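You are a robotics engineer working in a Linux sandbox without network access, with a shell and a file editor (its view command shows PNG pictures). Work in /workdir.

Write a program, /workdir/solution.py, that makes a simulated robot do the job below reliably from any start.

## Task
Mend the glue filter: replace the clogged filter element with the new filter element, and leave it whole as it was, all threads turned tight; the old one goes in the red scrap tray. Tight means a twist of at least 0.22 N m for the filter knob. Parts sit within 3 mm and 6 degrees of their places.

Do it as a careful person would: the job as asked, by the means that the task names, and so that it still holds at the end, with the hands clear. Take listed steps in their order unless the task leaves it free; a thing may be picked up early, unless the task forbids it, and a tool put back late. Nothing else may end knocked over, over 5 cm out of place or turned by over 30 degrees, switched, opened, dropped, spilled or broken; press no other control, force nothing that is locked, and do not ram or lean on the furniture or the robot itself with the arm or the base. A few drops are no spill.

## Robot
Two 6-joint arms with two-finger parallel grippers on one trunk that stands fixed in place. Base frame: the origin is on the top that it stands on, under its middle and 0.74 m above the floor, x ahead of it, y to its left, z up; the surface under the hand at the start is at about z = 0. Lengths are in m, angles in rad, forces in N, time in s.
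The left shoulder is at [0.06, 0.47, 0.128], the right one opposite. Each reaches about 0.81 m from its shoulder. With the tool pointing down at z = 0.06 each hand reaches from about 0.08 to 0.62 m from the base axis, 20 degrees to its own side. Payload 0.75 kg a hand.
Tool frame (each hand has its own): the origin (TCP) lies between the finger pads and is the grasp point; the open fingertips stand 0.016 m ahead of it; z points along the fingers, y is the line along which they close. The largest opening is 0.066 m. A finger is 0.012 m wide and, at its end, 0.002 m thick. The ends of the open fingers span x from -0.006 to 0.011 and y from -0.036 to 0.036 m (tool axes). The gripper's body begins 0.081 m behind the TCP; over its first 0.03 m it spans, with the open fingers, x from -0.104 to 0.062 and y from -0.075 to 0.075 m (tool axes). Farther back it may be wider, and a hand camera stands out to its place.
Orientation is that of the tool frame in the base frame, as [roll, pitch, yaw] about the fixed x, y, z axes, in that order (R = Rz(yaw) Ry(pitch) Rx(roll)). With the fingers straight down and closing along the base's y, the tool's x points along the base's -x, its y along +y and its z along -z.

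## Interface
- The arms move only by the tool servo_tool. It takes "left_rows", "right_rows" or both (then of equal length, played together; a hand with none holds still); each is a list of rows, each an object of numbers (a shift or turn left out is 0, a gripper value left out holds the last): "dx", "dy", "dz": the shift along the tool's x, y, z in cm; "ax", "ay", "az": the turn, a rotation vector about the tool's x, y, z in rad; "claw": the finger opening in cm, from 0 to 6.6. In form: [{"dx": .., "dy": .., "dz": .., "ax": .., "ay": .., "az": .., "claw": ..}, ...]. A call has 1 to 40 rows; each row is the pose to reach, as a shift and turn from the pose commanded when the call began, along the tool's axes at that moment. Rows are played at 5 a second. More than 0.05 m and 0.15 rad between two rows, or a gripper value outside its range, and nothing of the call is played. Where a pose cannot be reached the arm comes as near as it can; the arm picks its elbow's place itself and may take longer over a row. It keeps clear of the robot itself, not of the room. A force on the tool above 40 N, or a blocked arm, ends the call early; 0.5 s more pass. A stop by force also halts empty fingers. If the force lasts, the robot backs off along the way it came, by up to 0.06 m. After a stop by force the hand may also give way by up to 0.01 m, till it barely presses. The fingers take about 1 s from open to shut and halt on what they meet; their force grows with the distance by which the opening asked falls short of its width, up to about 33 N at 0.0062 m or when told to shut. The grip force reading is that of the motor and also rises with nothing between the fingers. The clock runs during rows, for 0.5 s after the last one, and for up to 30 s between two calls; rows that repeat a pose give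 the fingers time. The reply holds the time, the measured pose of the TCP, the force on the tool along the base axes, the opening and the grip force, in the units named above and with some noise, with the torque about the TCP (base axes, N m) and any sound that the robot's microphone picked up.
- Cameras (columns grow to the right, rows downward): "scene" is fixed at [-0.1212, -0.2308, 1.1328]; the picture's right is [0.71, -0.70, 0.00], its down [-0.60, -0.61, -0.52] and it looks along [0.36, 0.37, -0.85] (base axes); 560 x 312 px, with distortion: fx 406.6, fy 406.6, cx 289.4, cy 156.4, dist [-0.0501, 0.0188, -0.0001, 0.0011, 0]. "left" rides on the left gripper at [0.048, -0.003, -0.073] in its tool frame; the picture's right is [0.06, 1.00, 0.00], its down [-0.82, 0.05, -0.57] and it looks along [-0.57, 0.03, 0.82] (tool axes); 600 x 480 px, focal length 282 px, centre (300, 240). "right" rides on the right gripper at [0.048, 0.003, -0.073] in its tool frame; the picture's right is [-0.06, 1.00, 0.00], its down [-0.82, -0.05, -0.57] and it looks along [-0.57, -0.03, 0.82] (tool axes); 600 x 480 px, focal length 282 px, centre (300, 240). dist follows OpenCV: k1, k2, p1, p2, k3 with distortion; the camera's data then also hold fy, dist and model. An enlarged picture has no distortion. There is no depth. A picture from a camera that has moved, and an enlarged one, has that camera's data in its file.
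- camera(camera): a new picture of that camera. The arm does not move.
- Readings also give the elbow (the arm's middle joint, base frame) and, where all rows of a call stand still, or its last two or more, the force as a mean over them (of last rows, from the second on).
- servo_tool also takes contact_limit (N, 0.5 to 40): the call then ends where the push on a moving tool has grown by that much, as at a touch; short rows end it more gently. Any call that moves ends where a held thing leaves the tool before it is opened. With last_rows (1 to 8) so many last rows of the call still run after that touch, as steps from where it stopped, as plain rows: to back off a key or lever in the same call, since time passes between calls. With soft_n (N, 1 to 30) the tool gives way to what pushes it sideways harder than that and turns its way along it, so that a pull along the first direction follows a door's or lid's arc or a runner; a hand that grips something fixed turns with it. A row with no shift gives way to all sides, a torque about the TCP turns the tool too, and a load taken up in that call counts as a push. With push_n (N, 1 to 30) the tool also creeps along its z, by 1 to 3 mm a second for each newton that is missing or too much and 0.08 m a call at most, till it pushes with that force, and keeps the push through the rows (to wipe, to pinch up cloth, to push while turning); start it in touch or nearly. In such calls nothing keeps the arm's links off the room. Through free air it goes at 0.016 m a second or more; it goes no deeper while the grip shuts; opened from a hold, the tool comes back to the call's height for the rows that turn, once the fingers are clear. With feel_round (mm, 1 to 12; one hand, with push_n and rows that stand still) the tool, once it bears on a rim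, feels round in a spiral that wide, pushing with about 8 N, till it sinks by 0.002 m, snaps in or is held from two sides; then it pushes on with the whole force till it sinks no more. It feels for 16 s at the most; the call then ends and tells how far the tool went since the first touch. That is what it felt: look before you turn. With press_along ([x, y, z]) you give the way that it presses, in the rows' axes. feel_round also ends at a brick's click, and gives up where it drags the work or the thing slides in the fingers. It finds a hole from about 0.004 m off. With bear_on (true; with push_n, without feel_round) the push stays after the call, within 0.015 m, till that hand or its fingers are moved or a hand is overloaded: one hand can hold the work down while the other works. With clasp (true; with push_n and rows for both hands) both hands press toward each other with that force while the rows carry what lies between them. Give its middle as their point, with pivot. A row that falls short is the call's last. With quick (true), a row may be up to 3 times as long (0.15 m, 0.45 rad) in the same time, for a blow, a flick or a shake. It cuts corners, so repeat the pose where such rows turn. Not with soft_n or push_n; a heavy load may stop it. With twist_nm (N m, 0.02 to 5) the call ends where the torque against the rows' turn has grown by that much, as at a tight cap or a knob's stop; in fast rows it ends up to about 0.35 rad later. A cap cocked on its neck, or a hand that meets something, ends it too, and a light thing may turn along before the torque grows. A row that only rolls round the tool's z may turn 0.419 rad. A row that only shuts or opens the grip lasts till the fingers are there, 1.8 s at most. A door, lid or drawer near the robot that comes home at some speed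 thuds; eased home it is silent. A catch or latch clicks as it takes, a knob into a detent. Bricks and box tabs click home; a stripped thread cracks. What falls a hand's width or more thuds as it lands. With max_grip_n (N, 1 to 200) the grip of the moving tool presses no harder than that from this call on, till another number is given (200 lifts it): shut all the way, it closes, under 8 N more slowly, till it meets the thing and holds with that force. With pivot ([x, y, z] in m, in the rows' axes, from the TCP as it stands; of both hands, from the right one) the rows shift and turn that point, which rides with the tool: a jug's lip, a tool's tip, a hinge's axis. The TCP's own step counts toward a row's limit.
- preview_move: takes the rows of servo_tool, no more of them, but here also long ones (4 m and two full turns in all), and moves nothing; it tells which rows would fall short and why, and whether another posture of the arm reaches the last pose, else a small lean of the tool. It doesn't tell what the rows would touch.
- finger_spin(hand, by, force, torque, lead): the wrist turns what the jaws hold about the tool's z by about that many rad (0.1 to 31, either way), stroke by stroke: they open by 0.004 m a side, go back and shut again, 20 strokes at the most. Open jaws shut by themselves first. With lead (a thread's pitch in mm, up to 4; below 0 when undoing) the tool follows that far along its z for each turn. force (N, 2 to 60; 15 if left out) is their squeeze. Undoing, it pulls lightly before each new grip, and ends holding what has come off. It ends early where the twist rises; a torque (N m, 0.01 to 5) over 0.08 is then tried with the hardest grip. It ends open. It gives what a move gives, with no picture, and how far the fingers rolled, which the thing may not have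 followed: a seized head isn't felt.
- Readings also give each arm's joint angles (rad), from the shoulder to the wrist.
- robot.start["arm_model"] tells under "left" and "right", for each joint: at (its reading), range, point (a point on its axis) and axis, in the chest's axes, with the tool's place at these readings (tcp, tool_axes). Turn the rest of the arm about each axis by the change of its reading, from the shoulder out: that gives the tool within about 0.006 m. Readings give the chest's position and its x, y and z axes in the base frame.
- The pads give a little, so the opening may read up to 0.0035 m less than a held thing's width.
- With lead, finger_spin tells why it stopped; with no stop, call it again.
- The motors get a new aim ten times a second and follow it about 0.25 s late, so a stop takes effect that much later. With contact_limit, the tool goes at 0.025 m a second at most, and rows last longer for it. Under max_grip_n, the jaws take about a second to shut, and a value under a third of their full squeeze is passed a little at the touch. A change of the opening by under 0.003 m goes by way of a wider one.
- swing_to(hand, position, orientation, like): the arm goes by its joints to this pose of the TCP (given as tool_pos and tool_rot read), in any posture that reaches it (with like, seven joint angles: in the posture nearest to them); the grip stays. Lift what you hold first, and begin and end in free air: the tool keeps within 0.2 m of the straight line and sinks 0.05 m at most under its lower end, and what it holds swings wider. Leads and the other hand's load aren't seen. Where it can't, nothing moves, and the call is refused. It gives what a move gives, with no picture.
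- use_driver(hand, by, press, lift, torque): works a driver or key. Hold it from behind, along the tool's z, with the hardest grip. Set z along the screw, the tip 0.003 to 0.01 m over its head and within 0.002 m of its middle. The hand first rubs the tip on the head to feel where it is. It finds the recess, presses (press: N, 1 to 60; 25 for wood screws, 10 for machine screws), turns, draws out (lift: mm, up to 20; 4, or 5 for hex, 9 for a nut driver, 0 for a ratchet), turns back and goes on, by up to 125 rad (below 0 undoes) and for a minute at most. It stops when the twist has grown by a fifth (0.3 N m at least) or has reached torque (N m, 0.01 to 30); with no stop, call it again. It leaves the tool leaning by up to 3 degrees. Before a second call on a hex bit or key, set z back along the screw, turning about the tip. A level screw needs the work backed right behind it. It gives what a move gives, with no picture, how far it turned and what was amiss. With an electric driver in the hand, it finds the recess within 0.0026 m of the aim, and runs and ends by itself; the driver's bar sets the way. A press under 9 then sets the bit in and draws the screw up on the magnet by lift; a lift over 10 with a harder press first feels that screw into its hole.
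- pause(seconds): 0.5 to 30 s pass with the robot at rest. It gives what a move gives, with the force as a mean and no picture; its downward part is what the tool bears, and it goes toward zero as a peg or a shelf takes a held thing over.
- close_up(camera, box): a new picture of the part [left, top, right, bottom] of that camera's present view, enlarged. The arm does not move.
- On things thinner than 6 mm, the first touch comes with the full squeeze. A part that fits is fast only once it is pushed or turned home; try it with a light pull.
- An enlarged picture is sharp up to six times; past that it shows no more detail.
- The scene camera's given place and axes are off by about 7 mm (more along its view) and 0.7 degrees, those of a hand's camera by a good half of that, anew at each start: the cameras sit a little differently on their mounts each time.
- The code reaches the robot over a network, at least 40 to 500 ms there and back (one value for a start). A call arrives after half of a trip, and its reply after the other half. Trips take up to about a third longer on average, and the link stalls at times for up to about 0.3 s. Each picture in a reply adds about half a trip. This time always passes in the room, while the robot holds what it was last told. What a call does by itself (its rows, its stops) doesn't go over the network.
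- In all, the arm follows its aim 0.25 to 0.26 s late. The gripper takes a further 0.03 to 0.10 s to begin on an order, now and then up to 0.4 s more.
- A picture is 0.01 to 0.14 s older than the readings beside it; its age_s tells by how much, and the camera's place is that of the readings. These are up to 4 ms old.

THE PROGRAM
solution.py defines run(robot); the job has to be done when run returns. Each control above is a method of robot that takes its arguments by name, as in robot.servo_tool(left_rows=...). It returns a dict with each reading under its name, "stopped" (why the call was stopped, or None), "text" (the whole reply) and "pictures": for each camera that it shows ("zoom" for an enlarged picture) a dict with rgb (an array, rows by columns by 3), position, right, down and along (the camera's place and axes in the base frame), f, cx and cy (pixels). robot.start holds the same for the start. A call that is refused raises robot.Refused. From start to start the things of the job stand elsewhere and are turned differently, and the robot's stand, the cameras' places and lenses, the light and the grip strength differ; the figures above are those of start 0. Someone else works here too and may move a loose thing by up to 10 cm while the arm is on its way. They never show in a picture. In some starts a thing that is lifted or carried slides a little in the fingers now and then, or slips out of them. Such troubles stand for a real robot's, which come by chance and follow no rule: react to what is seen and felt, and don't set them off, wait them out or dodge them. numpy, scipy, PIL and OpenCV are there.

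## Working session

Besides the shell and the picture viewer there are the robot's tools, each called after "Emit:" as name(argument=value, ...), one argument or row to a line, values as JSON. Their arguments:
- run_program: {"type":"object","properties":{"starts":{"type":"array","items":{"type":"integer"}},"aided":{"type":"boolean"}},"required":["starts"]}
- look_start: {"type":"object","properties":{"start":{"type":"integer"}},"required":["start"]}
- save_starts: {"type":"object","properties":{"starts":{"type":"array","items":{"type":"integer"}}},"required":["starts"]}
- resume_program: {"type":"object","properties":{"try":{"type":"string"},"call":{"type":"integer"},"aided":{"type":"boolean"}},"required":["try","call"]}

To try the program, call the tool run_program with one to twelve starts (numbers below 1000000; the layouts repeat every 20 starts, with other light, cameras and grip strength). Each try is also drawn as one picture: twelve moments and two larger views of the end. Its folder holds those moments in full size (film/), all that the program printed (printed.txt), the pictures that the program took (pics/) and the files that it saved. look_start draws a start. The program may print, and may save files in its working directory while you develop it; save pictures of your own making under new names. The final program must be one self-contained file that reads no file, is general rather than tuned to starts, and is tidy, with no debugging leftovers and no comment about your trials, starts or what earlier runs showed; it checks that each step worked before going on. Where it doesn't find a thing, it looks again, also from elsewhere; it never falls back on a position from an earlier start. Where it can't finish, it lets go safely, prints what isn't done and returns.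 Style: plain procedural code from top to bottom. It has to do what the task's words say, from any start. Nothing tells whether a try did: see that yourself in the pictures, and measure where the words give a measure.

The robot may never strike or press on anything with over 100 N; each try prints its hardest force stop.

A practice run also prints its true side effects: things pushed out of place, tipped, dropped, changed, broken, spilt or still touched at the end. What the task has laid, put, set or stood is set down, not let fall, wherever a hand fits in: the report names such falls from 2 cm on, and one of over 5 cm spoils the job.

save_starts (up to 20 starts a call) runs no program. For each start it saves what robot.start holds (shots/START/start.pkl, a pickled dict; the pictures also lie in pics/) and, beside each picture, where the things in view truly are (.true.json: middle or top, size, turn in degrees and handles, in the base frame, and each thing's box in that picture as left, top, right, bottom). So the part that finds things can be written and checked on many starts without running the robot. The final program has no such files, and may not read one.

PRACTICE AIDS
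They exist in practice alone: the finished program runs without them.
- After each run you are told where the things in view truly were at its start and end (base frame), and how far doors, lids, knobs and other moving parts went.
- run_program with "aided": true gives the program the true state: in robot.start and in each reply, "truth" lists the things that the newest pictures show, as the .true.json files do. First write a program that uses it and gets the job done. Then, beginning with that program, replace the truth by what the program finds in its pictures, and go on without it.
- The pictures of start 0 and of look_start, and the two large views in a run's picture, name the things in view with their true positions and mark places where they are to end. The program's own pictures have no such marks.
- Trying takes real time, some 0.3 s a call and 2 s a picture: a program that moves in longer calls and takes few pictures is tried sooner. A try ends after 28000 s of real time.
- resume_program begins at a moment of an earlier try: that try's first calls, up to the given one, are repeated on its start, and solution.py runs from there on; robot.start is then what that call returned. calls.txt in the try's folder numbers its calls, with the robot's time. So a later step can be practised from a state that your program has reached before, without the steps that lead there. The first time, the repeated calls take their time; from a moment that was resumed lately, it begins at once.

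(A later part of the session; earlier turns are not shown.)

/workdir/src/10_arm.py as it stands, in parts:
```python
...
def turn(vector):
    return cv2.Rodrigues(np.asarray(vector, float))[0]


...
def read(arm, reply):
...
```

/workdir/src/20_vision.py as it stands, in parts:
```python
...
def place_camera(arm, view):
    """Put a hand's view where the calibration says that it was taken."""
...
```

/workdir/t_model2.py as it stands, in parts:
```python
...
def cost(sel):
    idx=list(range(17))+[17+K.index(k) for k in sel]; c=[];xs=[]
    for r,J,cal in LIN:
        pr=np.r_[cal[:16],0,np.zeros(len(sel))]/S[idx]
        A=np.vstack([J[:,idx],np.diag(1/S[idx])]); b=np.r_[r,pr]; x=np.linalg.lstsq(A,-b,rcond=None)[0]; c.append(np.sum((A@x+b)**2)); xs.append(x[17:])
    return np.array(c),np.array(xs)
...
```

```bash
cd /workdir && cat t_model2.py; echo ------; cat t_model.py; echo -----; cat last.sh mont.py; cat shots/0/*.true.json 2>/dev/null | head -50; ls shots/0 shots/0/pics; ls runs
```

```text
from lib import *
SETS=pickle.load(open('calsets.pkl','rb'))
X={}
for j in range(6):
    X['gain%d'%j]=0.02
    for k in 'uv': X['tilt%d%s'%(j,k)]=0.02; X['move%d%s'%(j,k)]=0.005
X.update(fsin=.02,pcos=.02,flever=.05,focal=.01,basez=.005,r5cos=.02,shz=.002,scz=.002,scx=.002,scy=.002,hr=.001,hz=.002,kz=.002,kr=.001,fy=.002,fx=.002,fz=.002)
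K=list(X)
def res(a0,V,site,x):
    a=dict(a0); a['cal']=a0['cal']+x[:17]; e=dict(zip(K,x[17:])); a['axes']=a0['axes'].copy(); a['points']=a0['points'].copy()
    for j in range(6):
        ax=a0['axes'][j]; u=unit(np.cross(ax,UP if abs(ax[2])<.9 else a0['axes'][1])); w=np.cross(ax,u)
        a['axes'][j]=unit(ax+e['tilt%du'%j]*u+e['tilt%dv'%j]*w); a['points'][j]=a0['points'][j]+e['move%du'%j]*u+e['move%dv'%j]*w
    out=[]
    for v0 in V:
        v=dict(v0); q=v0['q']; lever=-forward(a0,q)[2][2]
        v['q']=q+np.array([e['gain%d'%j] for j in range(6)])*(q-V[3]['q'])+np.array([0,0,0,e['fsin']*np.sin(q[5])+e['flever']*lever[3],e['pcos']*(np.cos(q[5])-1),e['r5cos']*(np.cos(q[5])-1)])
        v['f']=v0['f']*(1+e['focal']); place_camera(a,v)
        for k,(f,pts,px,nn,db) in enumerate(v['marks']):
            if f=='tool': P=v['tool'][0]+(pts+[e['fx'],e['fy'],e['fz']])@v['tool'][1].T
            elif f=='plate': P=site+(pts+np.c_[np.sign(pts[:,0])*e['scx'],np.sign(pts[:,1])*e['scy'],e['scz']+0*pts[:,0]])@turn(UP*a['cal'][YAW]).T+e['basez']*UP
            else:
                r=unit(pts*[1,1,0]); P=site+pts+e['basez']*UP+(r*e['hr']+np.outer(pts[:,2]>.129,UP)*e['hz']+np.outer(pts[:,2]<.0351,UP)*e['shz'] if k==0 else r*e['kr']+UP*e['kz'])
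            m=np.sum((project(v,P)-px)*nn,1); out.append(m/db)
    return np.concatenate(out)
LIN=[]
for a,V,site in SETS:
    x=np.zeros(17+len(K)); r=res(a,V,site,x); J=np.array([(res(a,V,site,x+1e-5*np.eye(len(x))[i])-r)/1e-5 for i in range(len(x))]).T
    w=1/(1+(r/2)**2); LIN.append((r*w,J*w[:,None],a['cal']))
S=np.r_[CAL_SPREAD,[X[k] for k in K]]
def cost(sel):
    idx=list(range(17))+[17+K.index(k) for k in sel]; c=[];xs=[]
    for r,J,cal in LIN:
        pr=np.r_[cal[:16],0,np.zeros(len(sel))]/S[idx]
        A=np.vstack([J[:,idx],np.diag(1/S[idx])]); b=np.r_[r,pr]; x=np.linalg.lstsq(A,-b,rcond=None)[0]; c.append(np.sum((A@x+b)**2)); xs.append(x[17:])
    return np.array(c),np.array(xs)
sel=[]; print(cost(sel)[0].round(0))
for it in range(9):
    R=sorted((cost(sel+[k])[0].sum(),k) for k in K if k not in sel); sel.append(R[0][1]); print([(k,int(c)) for c,k in R[:5]],cost(sel)[0].round(0))
print(sel); print(np.round(cost(sel)[1]*1e3,2))
------
from lib import *
import copy
SETS=[]
def prep(a,V,site):
    for reach in (0.002,0.0015):
        if V[0].get('fing'): measure_fingers(a,V[0],reach)
        for v in V[1:]: measure_filter(a,v,site,reach)
        solve_calibration(a,V,site,reach)
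    SETS.append((a,V,site))
for run in ('014_start0','014_start9','014_start12','014_start17','015_start12','015_start17'):
    d=load(run); site=d['site']
    for side in ('left','right'):
        P=[p for p in d['pics'] if p['side']==side]
        if not P: continue
        cal=P[-1]['cal']; n=sum(1 for p in P if not np.array_equal(p['cal'],cal))
        if n<5: n=len(P)
        if n<7: continue
        a=arms_of(run)[side]; V=[revive(a,p,cal) for p in P[:min(n,8)]+[p for p in P if 'ways' in p][:1]]; V[0]['fing']=1; prep(a,V,site)
L=pickle.load(open('runs/004_start0/log.pkl','rb')); Z=[d for t,d in L if t=='zoom']; d14=load('014_start0')
for side in ('left','right'):
    a=arms_of('014_start0')[side]; P=[p for p in d14['pics'] if p['side']==side]; V=[revive(a,P[0],P[-1]['cal'])]; V[0]['fing']=1
    for z in Z:
        if z['hand']==side: a['q']=np.array(z[side+'_joint angles'])[JOINTS]; a['opening']=0.066; V.append(hand_view_of(a,z['pic']))
    prep(a,V,d14['site'])
for a,V,site in SETS:
    a['robot']=None
    for v in V: v.pop('image');v.pop('tints');v.pop('open',None)
pickle.dump(SETS,open('calsets.pkl','wb')); print([(a['side'],len(V)) for a,V,s in SETS])
-----
#!/bin/bash
# montage of the newest run's pictures
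D=$(ls -d runs/* | tail -1); echo $D
python3 mont.py v/a.png ${1:-4} ${2:-0.8} $(ls $D/pics/*.png | grep -v /000_ | tail -${3:-24})
import sys
from PIL import Image, ImageDraw
def mont(files, out, cols=2, scale=1.0, label=True):
    ims=[Image.open(f).convert('RGB') if isinstance(f,str) else Image.fromarray(f) for f in files]
    ims=[i.resize((int(i.width*scale),int(i.height*scale)),Image.LANCZOS) for i in ims]
    w=max(i.width for i in ims);h=max(i.height for i in ims)
    rows=(len(ims)+cols-1)//cols
    M=Image.new('RGB',(w*cols,h*rows))
    for k,i in enumerate(ims):
        M.paste(i,((k%cols)*w,(k//cols)*h))
        if label and isinstance(files[k],str): ImageDraw.Draw(M).text(((k%cols)*w+3,(k//cols)*h+3),files[k][-32:],fill=(255,255,0))
    M.save(out)
if __name__=='__main__':
    mont(sys.argv[4:],sys.argv[1],int(sys.argv[2]),float(sys.argv[3]))
shots/0:
pics
start.pkl

shots/0/pics:
000_left.json
000_left.png
000_left.true.json
000_right.json
000_right.png
000_right.true.json
000_scene.json
000_scene.png
000_scene.true.json
002_start0
003_start0
004_start0
005_start0
006_start0
007_start0
008_start0
009_start0
010_start0
011_start0
012_start0
013_start0
014_start0
014_start12
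014_start17
014_start9
015_start12
015_start17
```

View /workdir/start0/pics/000_scene.png

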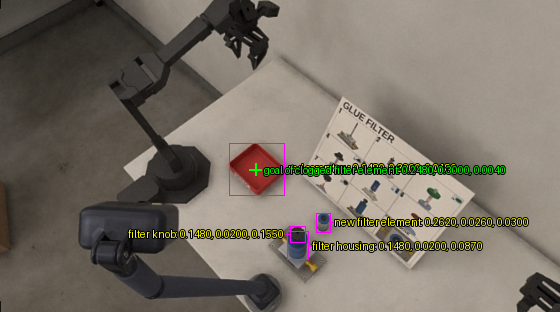

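```bash
cd /workdir && cat shots/0/pics/000_scene.true.json; echo; ls runs/010_start0 runs/010_start0/pics | head -80; cat runs/010_start0/printed.txt | cut -c1-220 | tail -60
```

```text
{"time_s": 0.0, "things": [{"name": "new filter element", "centre": [0.262, 0.026, 0.03], "size": [0.034, 0.034, 0.06], "yaw": -3.0, "tilt": 0, "foot_top_z": [0.0, 0.06], "box": [316, 213, 330, 232]}, {"name": "filter housing", "centre": [0.148, 0.02, 0.087], "size": [0.054, 0.054, 0.104], "yaw": -90.0, "tilt": 0, "foot_top_z": [0.035, 0.139], "box": [287, 231, 308, 259]}, {"name": "filter knob", "centre": [0.148, 0.02, 0.155], "size": [0.036, 0.036, 0.023], "yaw": -90.0, "tilt": 0, "foot_top_z": [0.143, 0.166], "box": [290, 226, 305, 242]}, {"name": "red scrap tray", "top": [0.248, 0.3, 0.004], "size": [0.134, 0.114], "yaw": -90.0}, {"name": "red scrap tray", "centre": [0.248, 0.3, 0.018], "size": [0.14, 0.12, 0.035], "yaw": -90.0, "tilt": 0, "foot_top_z": [0.0, 0.035], "box": [229, 143, 284, 195]}]}
runs/010_start0:
calls.txt
film
film.png
pics
printed.txt
solution.py
trace.pkl

runs/010_start0/pics:
137_zoom.json
137_zoom.png
163_zoom.json
163_zoom.png
165_zoom.json
165_zoom.png
166_zoom.json
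166_zoom.png
168_zoom.json
168_zoom.png
169_zoom.json
169_zoom.png
177_left.json
177_left.png
180_zoom.json
180_zoom.png
184_zoom.json
184_zoom.png
186_zoom.json
186_zoom.png
187_zoom.json
187_zoom.png
189_zoom.json
189_zoom.png
190_zoom.json
190_zoom.png
198_left.json
198_left.png
201_zoom.json
201_zoom.png
210_zoom.json
210_zoom.png
212_zoom.json
212_zoom.png
213_zoom.json
213_zoom.png
215_zoom.json
215_zoom.png
216_zoom.json
216_zoom.png
224_left.json
224_left.png
227_zoom.json
227_zoom.png
228_zoom.json
228_zoom.png
      new filter element [0.262, 0.026, 0.03] [0.034, 0.034, 0.06] tilt 0 yaw -3.0 [0.0, 0.06]
      element gasket [0.148, 0.02, 0.107] [0.034, 0.034, 0.008] tilt 0 yaw -90.0 [0.103, 0.111]
      end disc [0.039, 0.197, 0.007] [0.036, 0.036, 0.014] tilt 0 yaw -90.0 [0.0, 0.014]
      filter housing [0.241, 0.148, 0.052] [0.054, 0.054, 0.104] tilt 0 yaw -90.0 [0.0, 0.104]
      fibre washer [0.17, 0.167, 0.003] [0.024, 0.024, 0.005] tilt 0 yaw -95.0 [0.0, 0.005]
      filter knob [0.09, 0.195, 0.012] [0.036, 0.036, 0.023] tilt 0 yaw 87.0 [0.0, 0.023]
      clogged filter element [0.148, 0.02, 0.073] [0.034, 0.034, 0.06] tilt 0 yaw -90.0 [0.043, 0.103]
gasket first [0.3 0.4 0. ] ok True dt 1.4 left t 584.5 p [148.3  20.4 150. ] tilt [0.05 0.13] w 52.0 g 0.0 F [0.3, -0.7, 1.3] M [0.17, -0.02, 0.01] None []
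gasket first [ 0.3  0.3 -0.3] ok True dt 1.3 left t 585.8 p [148.3  20.3 119.7] tilt [0.09 0.08] w 52.0 g 0.0 F [0.9, -0.9, 2.3] M [0.16, 0.0, -0.01] None []
grip left t 588.3 p [147.7  20.4 117.4] tilt [-0.19  0.03] w 32.9 g 9.9 F [-0.5, 1.3, 4.2] M [0.09, 0.05, 0.02] None []
      new filter element [0.262, 0.026, 0.03] [0.034, 0.034, 0.06] tilt 0 yaw -3.0 [0.0, 0.06]
      element gasket [0.147, 0.02, 0.107] [0.034, 0.034, 0.008] tilt 0 yaw -90.0 [0.103, 0.111]
      end disc [0.039, 0.197, 0.007] [0.036, 0.036, 0.014] tilt 0 yaw -90.0 [0.0, 0.014]
      filter housing [0.241, 0.148, 0.052] [0.054, 0.054, 0.104] tilt 0 yaw -90.0 [0.0, 0.104]
      fibre washer [0.17, 0.167, 0.003] [0.024, 0.024, 0.005] tilt 0 yaw -95.0 [0.0, 0.005]
      filter knob [0.09, 0.195, 0.012] [0.036, 0.036, 0.023] tilt 0 yaw 87.0 [0.0, 0.023]
      clogged filter element [0.147, 0.02, 0.073] [0.034, 0.034, 0.06] tilt 0 yaw -90.0 [0.043, 0.103]
 left t 592.2 p [147.7  20.1 181.8] tilt [0.01 0.24] w 32.9 g 9.9 F [0.1, -1.2, -3.0] M [-0.15, -0.01, -0.02] None []
      new filter element [0.262, 0.026, 0.03] [0.034, 0.034, 0.06] tilt 0 yaw -3.0 [0.0, 0.06]
      element gasket [0.148, 0.02, 0.172] [0.034, 0.034, 0.008] tilt 0 yaw -90.0 [0.167, 0.176]
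      end disc [0.039, 0.197, 0.007] [0.036, 0.036, 0.014] tilt 0 yaw -90.0 [0.0, 0.014]
      filter housing [0.241, 0.148, 0.052] [0.054, 0.054, 0.104] tilt 0 yaw -90.0 [0.0, 0.104]
      fibre washer [0.17, 0.167, 0.003] [0.024, 0.024, 0.005] tilt 0 yaw -95.0 [0.0, 0.005]
      filter knob [0.09, 0.195, 0.012] [0.036, 0.036, 0.023] tilt 0 yaw 87.0 [0.0, 0.023]
      clogged filter element [0.148, 0.02, 0.138] [0.034, 0.034, 0.06] tilt 0 yaw -90.0 [0.107, 0.168]
above left t 600.1 p [ 99.3 279.5  36.9] tilt [ 0.18 -0.03] w 32.4 g 9.6 F [0.0, -0.6, 1.8] M [0.16, 0.02, 0.03] None []
down left t 601.9 p [ 98.9 278.8  17.4] tilt [ 0.06 -0.44] w 32.4 g 9.5 F [0.1, 0.4, 7.5] M [0.25, 0.02, 0.0] None []
      new filter element [0.262, 0.026, 0.03] [0.034, 0.034, 0.06] tilt 0 yaw -3.0 [0.0, 0.06]
      element gasket [0.099, 0.276, 0.004] [0.034, 0.034, 0.008] tilt 0 yaw -94.0 [0.0, 0.008]
      end disc [0.039, 0.197, 0.007] [0.036, 0.036, 0.014] tilt 0 yaw -90.0 [0.0, 0.014]
      filter housing [0.241, 0.148, 0.052] [0.054, 0.054, 0.104] tilt 0 yaw -90.0 [0.0, 0.104]
      fibre washer [0.17, 0.167, 0.003] [0.024, 0.024, 0.005] tilt 0 yaw -95.0 [0.0, 0.005]
      filter knob [0.09, 0.195, 0.012] [0.036, 0.036, 0.023] tilt 0 yaw 87.0 [0.0, 0.023]
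      clogged filter element [0.148, 0.02, 0.073] [0.034, 0.034, 0.06] tilt 0 yaw -154.0 [0.043, 0.103]
old first [ 1.  -0.  -0.6] ok True dt 10.1 left t 621.8 p [147.7  20.  127.8] tilt [-0.05 -0.19] w 52.4 g 0.0 F [0.9, -2.5, -1.6] M [-0.06, -0.06, -0.03] None []
old first [-0.  -0.2 -0.5] ok True dt 1.2 left t 623.0 p [148.   19.8  96.5] tilt [0.13 0.09] w 52.4 g 0.0 F [0.1, -1.4, 2.6] M [0.17, 0.03, -0.01] None []
grip left t 625.8 p [147.8  20.5  93.8] tilt [0.14 0.1 ] w 31.5 g 10.0 F [-0.8, 2.1, 3.5] M [0.06, 0.06, -0.02] None []
      new filter element [0.262, 0.026, 0.03] [0.034, 0.034, 0.06] tilt 0 yaw -3.0 [0.0, 0.06]
      element gasket [0.099, 0.276, 0.004] [0.034, 0.034, 0.008] tilt 0 yaw -94.0 [0.0, 0.008]
      filter housing [0.241, 0.148, 0.052] [0.054, 0.054, 0.104] tilt 0 yaw -90.0 [0.0, 0.104]
      fibre washer [0.17, 0.167, 0.003] [0.024, 0.024, 0.005] tilt 0 yaw -95.0 [0.0, 0.005]
      filter knob [0.09, 0.195, 0.012] [0.036, 0.036, 0.023] tilt 0 yaw 87.0 [0.0, 0.023]
      clogged filter element [0.147, 0.02, 0.073] [0.034, 0.034, 0.06] tilt 0 yaw -154.0 [0.043, 0.103]
 left t 632.3 p [148.2  19.2 222.9] tilt [0.   0.02] w 31.5 g 9.3 F [-1.9, 6.3, -4.1] M [-0.17, -0.02, 0.02] None []
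      new filter element [0.262, 0.026, 0.03] [0.034, 0.034, 0.06] tilt 0 yaw -3.0 [0.0, 0.06]
      element gasket [0.099, 0.276, 0.004] [0.034, 0.034, 0.008] tilt 0 yaw -94.0 [0.0, 0.008]
      end disc [0.039, 0.197, 0.007] [0.036, 0.036, 0.014] tilt 0 yaw -90.0 [0.0, 0.014]
      filter housing [0.241, 0.148, 0.052] [0.054, 0.054, 0.104] tilt 0 yaw -90.0 [0.0, 0.104]
      fibre washer [0.17, 0.167, 0.003] [0.024, 0.024, 0.005] tilt 0 yaw -95.0 [0.0, 0.005]
      filter knob [0.09, 0.195, 0.012] [0.036, 0.036, 0.023] tilt 0 yaw 87.0 [0.0, 0.023]
      clogged filter element [0.148, 0.02, 0.197] [0.034, 0.034, 0.06] tilt 2 yaw -154.0 [0.167, 0.228]
above left t 639.9 p [247.5 300.   78.2] tilt [0.29 0.01] w 31.5 g 9.8 F [0.0, -0.5, 1.5] M [0.07, 0.15, 0.01] None []
down left t 642.0 p [248.6 300.6  60.3] tilt [ 0.65 -0.02] w 31.5 g 9.2 F [-0.2, 2.5, 10.6] M [0.14, 0.23, 0.03] None []
      new filter element [0.262, 0.026, 0.03] [0.034, 0.034, 0.06] tilt 0 yaw -3.0 [0.0, 0.06]
      element gasket [0.099, 0.276, 0.004] [0.034, 0.034, 0.008] tilt 0 yaw -94.0 [0.0, 0.008]
      end disc [0.039, 0.197, 0.007] [0.036, 0.036, 0.014] tilt 0 yaw -90.0 [0.0, 0.014]
      filter housing [0.241, 0.148, 0.052] [0.054, 0.054, 0.104] tilt 0 yaw -90.0 [0.0, 0.104]
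      fibre washer [0.17, 0.167, 0.003] [0.024, 0.024, 0.005] tilt 0 yaw -95.0 [0.0, 0.005]
      filter knob [0.09, 0.195, 0.012] [0.036, 0.036, 0.023] tilt 0 yaw 87.0 [0.0, 0.023]
      clogged filter element [0.249, 0.3, 0.034] [0.034, 0.034, 0.06] tilt 0 yaw -154.0 [0.004, 0.064]
```

```bash
cd /workdir && python3 mont.py v/a.png 5 0.62 $(ls runs/010_start0/pics/*.png)
```

```text
(no output)
```

View /workdir/v/a.png

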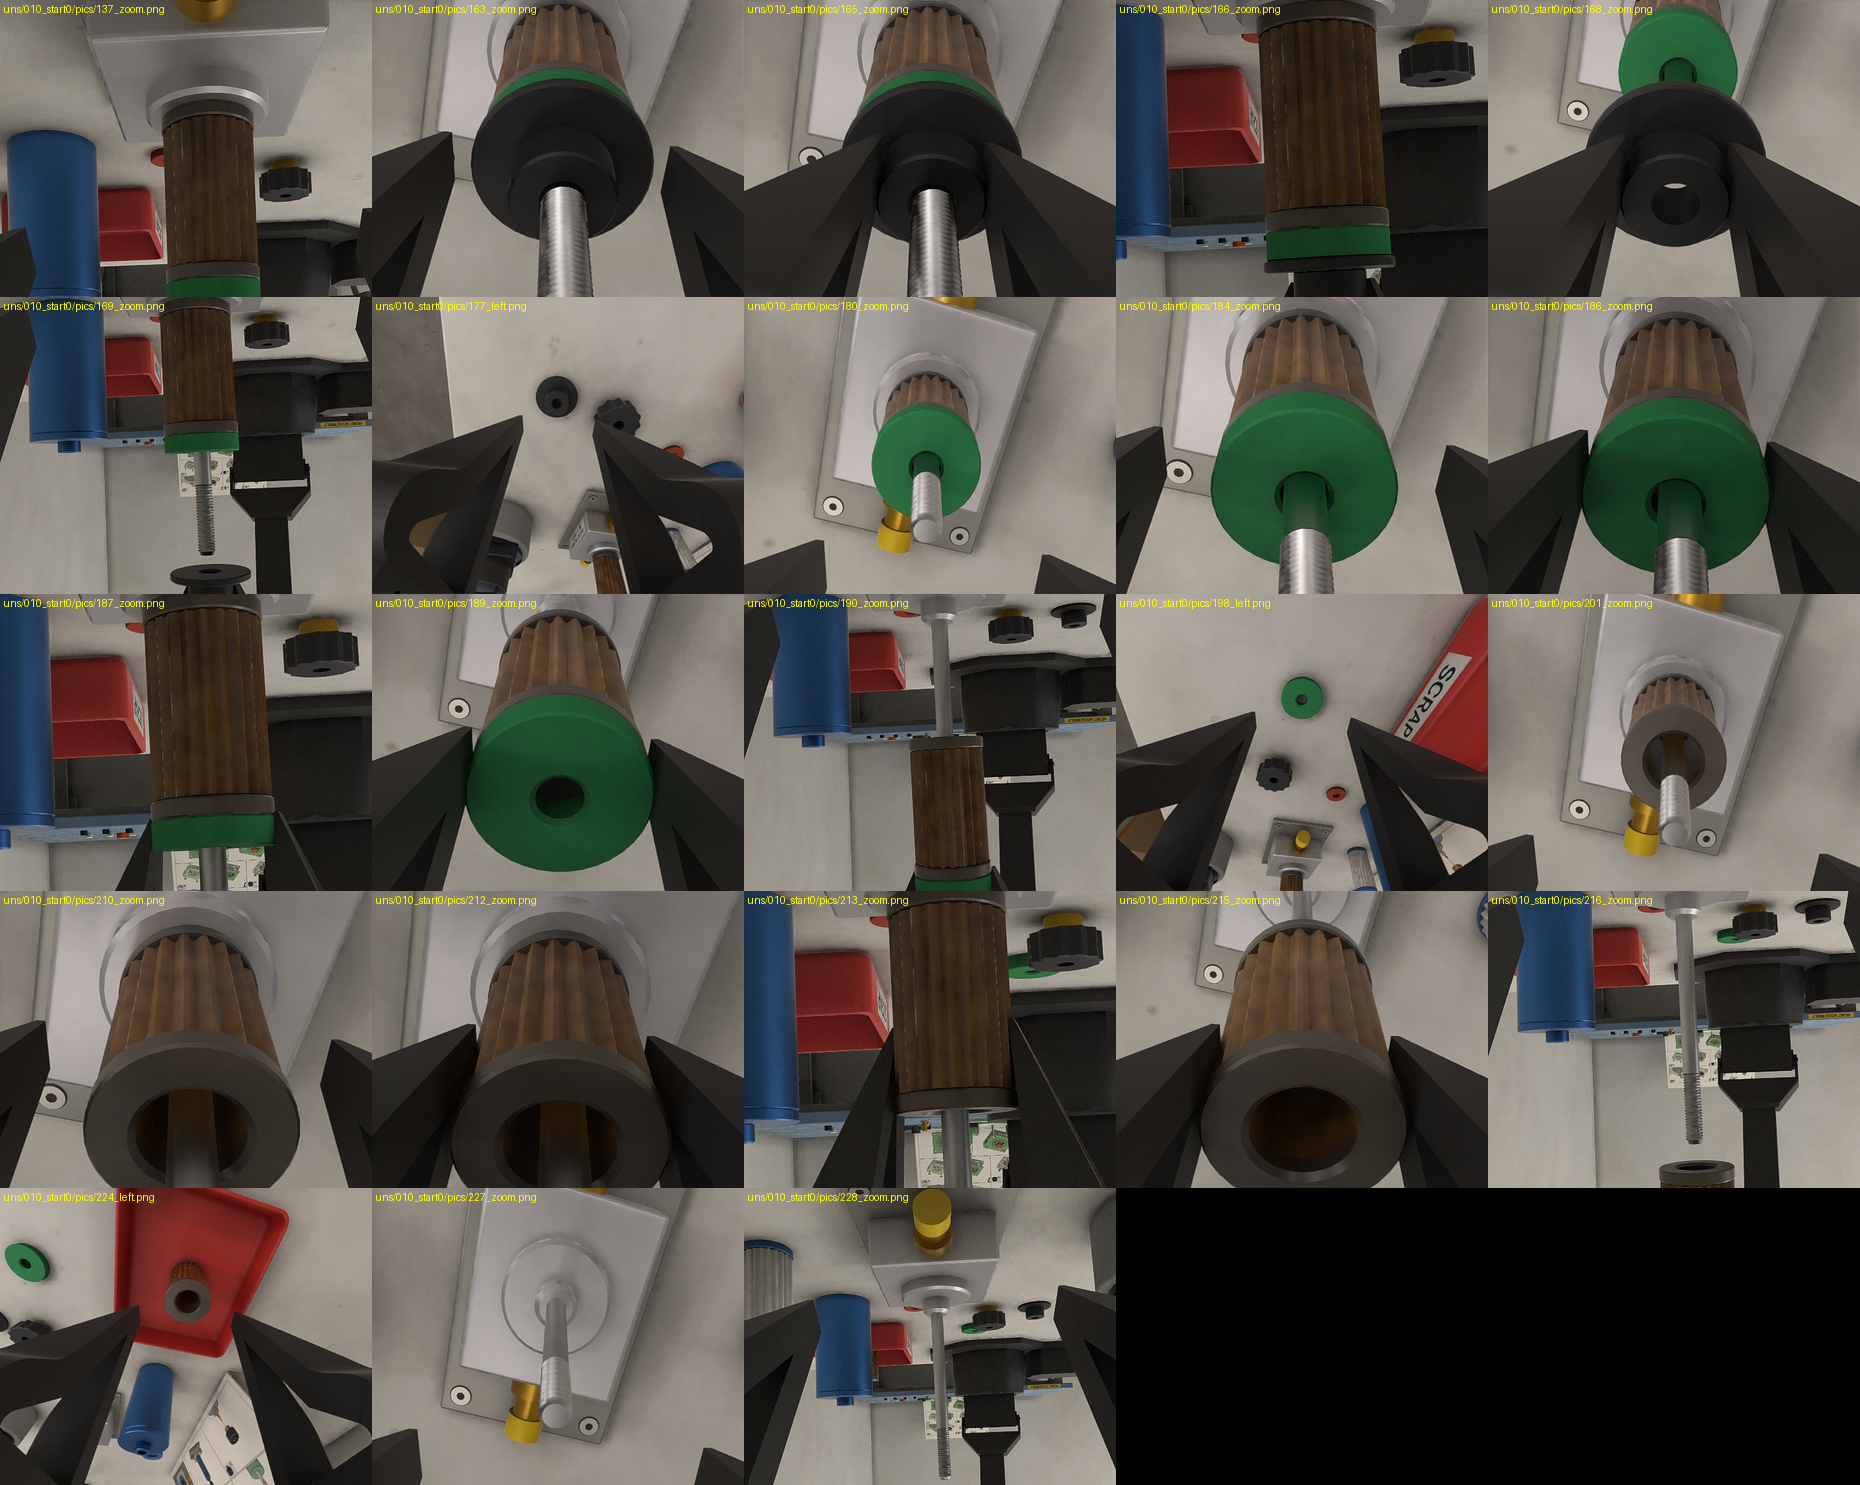

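```bash
cd /workdir && cat > t_model3.py <<'EOF'
src=open('t_model2.py').read().split("sel=[]; print")[0]
src=src.replace("X.update(fsin","X.update(btx=.01,bty=.01,fsin").replace("v['f']=v0['f']*(1+e['focal']); place_camera(a,v)",
"v['f']=v0['f']*(1+e['focal']); place_camera(a,v); Rt=turn([e['btx'],e['bty'],0]); v['eye']=site+Rt@(v['eye']-site); v['axes']=Rt@v['axes']; v['tool']=(site+Rt@(v['tool'][0]-site),Rt@v['tool'][1])")
exec(src)
for sel in ([],['hr'],['hr','btx','bty'],['hr','tilt0u','tilt0v'],['hr','tilt0u'],['hr','btx','bty','basez'],['hr','tilt0u','tilt0v','basez'],['hr','tilt0u','tilt0v','btx','bty','basez'],['hr','btx','bty','basez','fx','fy'],['hr','btx','bty','basez','fx','fy','move4v','kr'],['hr','btx','bty','basez','fx','fy','move4v','kr','hz','kz','scz','shz','fz']):
    c,x=cost(sel); print(sel,int(c.sum()),c.round(0)); 
    if len(sel)>3: print(np.round(x*1e3,2))
sel=['hr','btx','bty','basez','kr']
for it in range(5):
    R=sorted((cost(sel+[k])[0].sum(),k) for k in K if k not in sel); sel.append(R[0][1]); print([(k,int(c)) for c,k in R[:6]])
print(sel); print(np.round(cost(sel)[1]*1e3,2))
EOF
python3 t_model3.py
```

```text
[] 850 [ 59.  60.  88.  54. 139.  76. 155. 219.]
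['hr'] 766 [ 49.  57.  73.  43. 125.  72. 137. 210.]
['hr', 'btx', 'bty'] 545 [ 32.  30.  43.  43.  52.  46. 117. 182.]
['hr', 'tilt0u', 'tilt0v'] 552 [ 32.  31.  40.  43.  50.  56. 119. 181.]
['hr', 'tilt0u'] 577 [ 33.  31.  51.  43.  61.  56. 119. 182.]
['hr', 'btx', 'bty', 'basez'] 536 [ 32.  30.  39.  43.  50.  45. 117. 182.]
[[-0.2  -3.55  3.58 -0.78]
 [-0.13 -0.56 -6.96  0.66]
 [-0.26  7.82 -6.62  4.24]
 [-0.22 -2.33 -0.08 -0.93]
 [-0.25  6.31 -7.78  2.94]
 [-0.15 -3.4  -5.09  2.52]
 [-0.16 -2.14  3.31  0.26]
 [-0.12 -0.07  5.23  1.  ]]
['hr', 'tilt0u', 'tilt0v', 'basez'] 540 [ 32.  30.  36.  43.  48.  55. 116. 181.]
[[-0.2  -4.57  0.61  0.42]
 [-0.13  6.94  0.13  1.18]
 [-0.26 10.72 -5.29  2.04]
 [-0.22  0.39  0.89  0.08]
 [-0.24 13.46 -4.22  1.4 ]
 [-0.12 10.96 -0.87  0.77]
 [-0.16 -3.14 -1.13  0.98]
 [-0.12 -8.54  4.35  0.3 ]]
['hr', 'tilt0u', 'tilt0v', 'btx', 'bty', 'basez'] 524 [ 32.  30.  35.  43.  46.  43. 116. 180.]
[[-0.2  -1.96 -0.05 -3.49  1.7  -0.91]
 [-0.13  6.17 -0.38 -2.42 -1.42  0.19]
 [-0.27  2.62 -4.07  1.11 -5.68  1.88]
 [-0.22  1.48  0.19 -1.41  0.51 -0.46]
 [-0.25  4.47 -2.99  2.33 -5.71  1.78]
 [-0.15 -4.26 -1.51 -2.56 -6.26  1.9 ]
 [-0.16 -4.19 -1.69 -1.9  -1.73 -0.06]
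 [-0.12 -6.27  5.7  -3.08  3.84  2.21]]
['hr', 'btx', 'bty', 'basez', 'fx', 'fy'] 453 [ 26.  28.  38.  27.  44.  42. 105. 143.]
[[-0.17 -0.51  4.05  0.9   0.67  0.19]
 [-0.11  1.2  -7.    1.74  0.53  0.04]
 [-0.26  7.3  -6.43  4.1  -0.02 -0.25]
 [-0.18 -0.52  2.88  0.35  0.75 -0.66]
 [-0.23  5.95 -6.54  2.88  0.19 -0.48]
 [-0.15 -2.99 -4.3   2.36 -0.17  0.27]
 [-0.14 -0.85  3.38  0.46  0.59  0.15]
 [-0.12  0.67  4.43  1.33 -0.29 -1.06]]
['hr', 'btx', 'bty', 'basez', 'fx', 'fy', 'move4v', 'kr'] 437 [ 26.  27.  35.  26.  41.  42. 100. 139.]
[[-0.17 -0.49  4.06  0.91  0.68  0.19  0.    0.02]
 [-0.11 -0.21 -7.25  0.94  0.57  0.02 -0.36  0.09]
 [-0.26  3.48 -7.68  1.68 -0.06 -0.29 -1.09 -0.05]
 [-0.18 -1.28  2.68 -0.1   0.75 -0.67 -0.23  0.03]
 [-0.24  2.3  -7.74  0.47  0.16 -0.49 -1.04 -0.06]
 [-0.15 -3.19 -4.27  2.48 -0.16  0.27  0.05  0.02]
 [-0.14 -0.97  3.44  0.13  0.61  0.15 -0.35  0.08]
 [-0.11  0.52  4.46  1.03 -0.29 -1.08 -0.61  0.07]]
['hr', 'btx', 'bty', 'basez', 'fx', 'fy', 'move4v', 'kr', 'hz', 'kz', 'scz', 'shz', 'fz'] 420 [ 23.  25.  34.  24.  39.  40.  99. 137.]
[[-0.2   0.1   4.32  0.48  0.72  0.22  0.26  0.02  0.33 -0.07  0.02 -0.21  0.51]
 [-0.15  1.07 -7.36  0.49  0.41  0.12 -0.08  0.08  0.27  0.11 -0.03 -0.27  0.46]
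 [-0.3   2.4  -7.73  1.81 -0.06 -0.28 -0.96 -0.05  0.29  0.08  0.1  -0.18 -0.62]
 [-0.22 -0.25  3.1  -0.58  0.72 -0.65 -0.02  0.03  0.33 -0.01 -0.08 -0.33  0.31]
 [-0.27  1.96 -7.79  0.56  0.12 -0.48 -0.84 -0.06  0.27  0.04  0.01 -0.25 -0.35]
 [-0.19 -2.68 -4.32  2.25 -0.12  0.3   0.25  0.02  0.39  0.01  0.12 -0.16 -0.09]
 [-0.16 -1.16  3.42  0.01  0.61  0.15 -0.76  0.08  0.25  0.02  0.01 -0.27 -0.34]
 [-0.13  0.45  4.46  0.99 -0.26 -1.09 -0.68  0.08  0.28 -0.04  0.15 -0.21  0.18]]
[('fy', 469), ('move5v', 472), ('tilt5v', 480), ('move5u', 499), ('fx', 500), ('tilt5u', 501)]
[('fx', 442), ('move5u', 445), ('tilt5u', 446), ('tilt3u', 452), ('focal', 456), ('hz', 459)]
[('tilt3u', 424), ('tilt1v', 432), ('hz', 432), ('tilt0v', 433), ('tilt5v', 433), ('tilt4u', 434)]
[('tilt1v', 413), ('tilt4u', 414), ('tilt2v', 415), ('tilt1u', 416), ('shz', 416), ('hz', 416)]
[('tilt4v', 404), ('tilt2v', 404), ('shz', 405), ('tilt5v', 405), ('tilt0v', 405), ('hz', 405)]
['hr', 'btx', 'bty', 'basez', 'kr', 'fy', 'fx', 'tilt3u', 'tilt1v', 'tilt4v']
[[-0.17 -1.38  4.77  0.79  0.02  0.13  0.67 -2.1  -1.1   0.77]
 [-0.11  0.58 -8.19  1.65  0.09  0.26  0.63  1.33  2.74 -1.68]
 [-0.27  3.46 -9.22  2.48 -0.05 -0.15  0.01  3.69  2.76 -5.26]
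 [-0.18 -1.79  4.22  0.68  0.03 -0.44  0.79 -4.41  0.84 -0.17]
 [-0.24  3.29 -8.79  1.85 -0.06 -0.45  0.19  2.14  1.49 -3.38]
 [-0.15 -3.59 -5.85  3.09  0.02  0.46 -0.13 -3.77  0.46  1.41]
 [-0.14 -1.31  2.06  0.22  0.08  0.15  0.62 -0.33  1.65 -3.6 ]
 [-0.12 -0.03  1.72  1.54  0.07 -1.   -0.3  -9.79 -2.3   3.02]]
```

```bash
cd /workdir && for r in 006 007 008; do echo == $r; sed -n '/^def run/,$p' runs/${r}_start0/solution.py | cut -c1-200 | head -40; cut -c1-200 runs/${r}_start0/printed.txt | head -36; done
```

```text
== 006
def run(robot):
    note(robot.start)
    h='left'
    move(robot,h,[0.15,0.2,0.25],down(-1.3))
    for c in (6.6,3.6,2.4,0.0):
        note(robot.servo_tool(left_rows=[dict(claw=c)])); print(S['left_gripper_width'],S['left_gripper_force'],S['t'])
        robot.camera(camera=h)
        robot.close_up(camera=h,box=[175,130,425,330])
    note(robot.servo_tool(left_rows=[dict(claw=3.6)]))
    # the right camera looks at the left fingers
    move(robot,h,[0.22,0.05,0.25],down(-1.57))
    move(robot,'right',[0.22,-0.2,0.30],down(1.57))
    move(robot,'right',[0.22,-0.13,0.25],down(1.57,-0.9))
    robot.camera(camera='right');robot.close_up(camera='right',box=[225,130,375,290])
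    move(robot,h,[0.22,0.05,0.25],down(0))
    robot.camera(camera='right');robot.close_up(camera='right',box=[225,130,375,290])
move left [0.15 0.2  0.25] err mm [-0.8  4.2 -1. ] deg [ 0.7078 -0.6095  0.4782] F [-0.7, 3.3, -1.7] None [] real 1.3 t 3.4
0.066 0.0 4.3
0.0361 0.1 6.0
0.0239 0.1 7.5
0.0 25.8 9.2
move left [0.22 0.05 0.25] err mm [-0.2 -0.2 -1.2] deg [ 0.172  -0.0332  0.4244] F [-2.2, 6.0, -2.9] None [] real 1.0 t 12.9
move right [ 0.22 -0.2   0.3 ] err mm [-2.4 -2.6 -2.1] deg [-0.9168 -0.0197 -0.3669] F [-0.7, -3.5, -3.4] None [] real 1.6 t 16.8
move right [ 0.22 -0.13  0.25] err mm [ 2.6  5.2 -4.4] deg [-0.7452  0.0527  0.8499] F [3.1, 3.6, 1.4] None [] real 1.3 t 19.4
move left [0.22 0.05 0.25] err mm [ 0.8 -1.3 -2.9] deg [ 0.321   0.1129 -0.6072] F [0.8, -2.0, 1.7] None [] real 1.7 t 23.8
== 007
def run(robot):
    L,Rr=setup(robot)
    D=pointing_down(-1.38); X,Y=0.148,0.02
    move(Rr,[0.15,-0.25,0.28],pointing_down(1.57)); move(Rr,[0.15,-0.075,0.12],pointing_down(1.57,0.95)); tell(Rr)
    move(L,[0.2,0.25,0.28],D); tell(L)
    at(L,[X,Y,0.20],D); at(L,[X,Y,0.164],D)
    snap(L,[200,120,400,280]); snap(Rr,[200,160,400,320])
    for i in range(3):
        r=robot.finger_spin(hand='left',by=-31,force=25,lead=-1.25); read(L,r); lose_aim(L); tell(L,'spin'); 
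        snap(L,[200,120,400,280]); truth(snap(Rr,[200,160,400,320]))
        if L['opening']<0.037: break
    dump(pics=PICS)
 right t 7.2 p [154.6 -75.3 123.7] tilt [ 0.77 46.63] w 66.0 g 0.1 F [0.3, 0.7, 1.5] M [-0.07, -0.05, -0.07] None []
 left t 11.1 p [200.5 250.9 285.6] tilt [ 1.34 -0.62] w 66.0 g 0.1 F [-1.5, 2.6, -1.0] M [0.17, 0.06, 0.02] None []
 first [0.3 0.6 0.5] ok True dt 11.7 left t 22.8 p [148.4  19.8 200.2] tilt [-0.19  0.38] w 66.0 g 0.1 F [0.3, -6.2, 0.4] M [-0.07, -0.01, 0.02] None []
 first [1.  0.5 1.8] ok False dt 11.8 left t 34.6 p [148.2  20.9 164.1] tilt [ 0.35 -0.28] w 66.0 g 0.0 F [-1.2, 2.9, 0.0] M [-0.04, 0.06, 0.0] None []
spin left t 110.4 p [148.7  20.  170.4] tilt [-0.19  0.53] w 66.0 g 0.0 F [-0.4, 4.0, -1.6] M [-0.15, 0.0, -0.01] None ['fingers rolled: -15.184', 'strokes: 6']
      new filter element [0.262, 0.026, 0.03] [0.034, 0.034, 0.06] tilt 0 yaw -3.0 [0.0, 0.06]
      filter housing [0.148, 0.02, 0.087] [0.054, 0.054, 0.104] tilt 0 yaw -90.0 [0.035, 0.139]
      fibre washer [0.148, 0.02, 0.141] [0.024, 0.024, 0.005] tilt 0 yaw -90.0 [0.139, 0.144]
      filter knob [0.148, 0.02, 0.158] [0.036, 0.036, 0.023] tilt 0 yaw 61.0 [0.146, 0.169]
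spin left t 180.9 p [148.9  20.1 170.4] tilt [-0.61  1.  ] w 66.0 g 0.1 F [0.0, -0.9, -0.1] M [0.09, -0.01, 0.02] None ['fingers rolled: -12.392', 'strokes: 5']
      new filter element [0.262, 0.026, 0.03] [0.034, 0.034, 0.06] tilt 0 yaw -3.0 [0.0, 0.06]
      filter housing [0.148, 0.02, 0.087] [0.054, 0.054, 0.104] tilt 0 yaw -90.0 [0.035, 0.139]
      fibre washer [0.148, 0.02, 0.141] [0.024, 0.024, 0.005] tilt 0 yaw -90.0 [0.139, 0.144]
      filter knob [0.148, 0.02, 0.16] [0.036, 0.036, 0.023] tilt 0 yaw 50.0 [0.149, 0.172]
spin left t 252.2 p [148.1  21.5 174.6] tilt [-1.09  1.89] w 66.0 g 0.1 F [-0.3, -0.5, 0.1] M [0.14, 0.0, 0.01] None ['fingers rolled: -12.741', 'strokes: 5']
      new filter element [0.262, 0.026, 0.03] [0.034, 0.034, 0.06] tilt 0 yaw -3.0 [0.0, 0.06]
      filter housing [0.148, 0.02, 0.087] [0.054, 0.054, 0.104] tilt 0 yaw -90.0 [0.035, 0.139]
      fibre washer [0.148, 0.02, 0.141] [0.024, 0.024, 0.005] tilt 0 yaw -90.0 [0.139, 0.144]
      filter knob [0.148, 0.02, 0.162] [0.036, 0.036, 0.023] tilt 0 yaw 57.0 [0.151, 0.174]
== 008
def run(robot):
    print(robot.start.keys())
    L,Rr=resume(robot)
    D=pointing_down(-1.38); X,Y=0.148,0.02
    at(L,[X,Y,0.172],D)
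    for i in range(3):
        t=time.time()
        r=robot.finger_spin(hand='left',by=-31,force=25,lead=-1.25); read(L,r); lose_aim(L); tell(L,'spin real %.0f'%(time.time()-t)); 
        snap(L,[200,120,400,280]); truth(snap(Rr,[200,160,400,320]))
        if L['opening']<0.037: break
    move(L,tool_pose(L)[0]+[0,0,0.02]); tell(L)
    snap(L,[200,120,400,280]); truth(snap(Rr,[240,200,360,296]))
    dump(pics=PICS)
dict_keys(['stopped', 'text', 't', 'left_tool_pos', 'left_tool_rot', 'left_contact_force', 'left_moment', 'left_gripper_width', 'left_gripper_force', 'left_joint angles', 'left_elbow', 'right_tool_pos
 first [ 0.4 -0.4 -3.6] ok False dt 17.4 left t 271.3 p [148.5  20.5 172.5] tilt [ 0.05 -0.27] w 66.0 g 0.0 F [0.5, -4.6, -0.2] M [0.17, 0.0, 0.0] None []
spin real 31 left t 339.8 p [148.2  19.5 158.9] tilt [-0.85 -1.8 ] w 65.5 g 0.0 F [0.9, -0.4, 0.3] M [0.13, -0.01, 0.02] None ['fingers rolled: -6.318', 'strokes: 4']
      new filter element [0.262, 0.026, 0.03] [0.034, 0.034, 0.06] tilt 0 yaw -3.0 [0.0, 0.06]
      filter housing [0.148, 0.02, 0.087] [0.054, 0.054, 0.104] tilt 0 yaw -90.0 [0.035, 0.139]
      fibre washer [0.148, 0.02, 0.141] [0.024, 0.024, 0.005] tilt 0 yaw -90.0 [0.139, 0.144]
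      filter knob [0.148, 0.02, 0.162] [0.036, 0.036, 0.023] tilt 0 yaw 62.0 [0.151, 0.174]
spin real 40 left t 420.1 p [148.6  21.2 163.7] tilt [-1.09 -1.5 ] w 66.0 g 0.0 F [0.5, -1.8, 1.2] M [0.15, -0.02, -0.02] None ['fingers rolled: -12.566', 'strokes: 5']
      new filter element [0.262, 0.026, 0.03] [0.034, 0.034, 0.06] tilt 0 yaw -3.0 [0.0, 0.06]
      filter housing [0.148, 0.02, 0.087] [0.054, 0.054, 0.104] tilt 0 yaw -90.0 [0.035, 0.139]
      fibre washer [0.148, 0.02, 0.141] [0.024, 0.024, 0.005] tilt 0 yaw -90.0 [0.139, 0.144]
      filter knob [0.148, 0.02, 0.162] [0.036, 0.036, 0.023] tilt 0 yaw 55.0 [0.151, 0.174]
spin real 11 left t 439.0 p [147.8  20.7 169.9] tilt [-1.07 -1.39] w 32.4 g 23.0 F [-0.3, 3.9, -2.5] M [-0.13, -0.03, -0.03] it has come off its thread and is still held ['fingers rolled: -3.142', 'st
      new filter element [0.262, 0.026, 0.03] [0.034, 0.034, 0.06] tilt 0 yaw -3.0 [0.0, 0.06]
      filter housing [0.148, 0.02, 0.087] [0.054, 0.054, 0.104] tilt 0 yaw -90.0 [0.035, 0.139]
      fibre washer [0.148, 0.02, 0.141] [0.024, 0.024, 0.005] tilt 0 yaw -90.0 [0.139, 0.144]
      filter knob [0.148, 0.022, 0.169] [0.036, 0.036, 0.023] tilt 4 yaw -124.0 [0.156, 0.181]
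 left t 440.3 p [147.5  20.  188.8] tilt [-1.19 -1.35] w 32.2 g 32.6 F [0.4, 0.2, -2.3] M [-0.12, -0.03, -0.02] None []
      new filter element [0.262, 0.026, 0.03] [0.034, 0.034, 0.06] tilt 0 yaw -3.0 [0.0, 0.06]
      filter housing [0.148, 0.02, 0.087] [0.054, 0.054, 0.104] tilt 0 yaw -90.0 [0.035, 0.139]
      fibre washer [0.148, 0.02, 0.141] [0.024, 0.024, 0.005] tilt 0 yaw -90.0 [0.139, 0.144]
      filter knob [0.148, 0.022, 0.188] [0.036, 0.036, 0.023] tilt 4 yaw -125.0 [0.176, 0.201]
```

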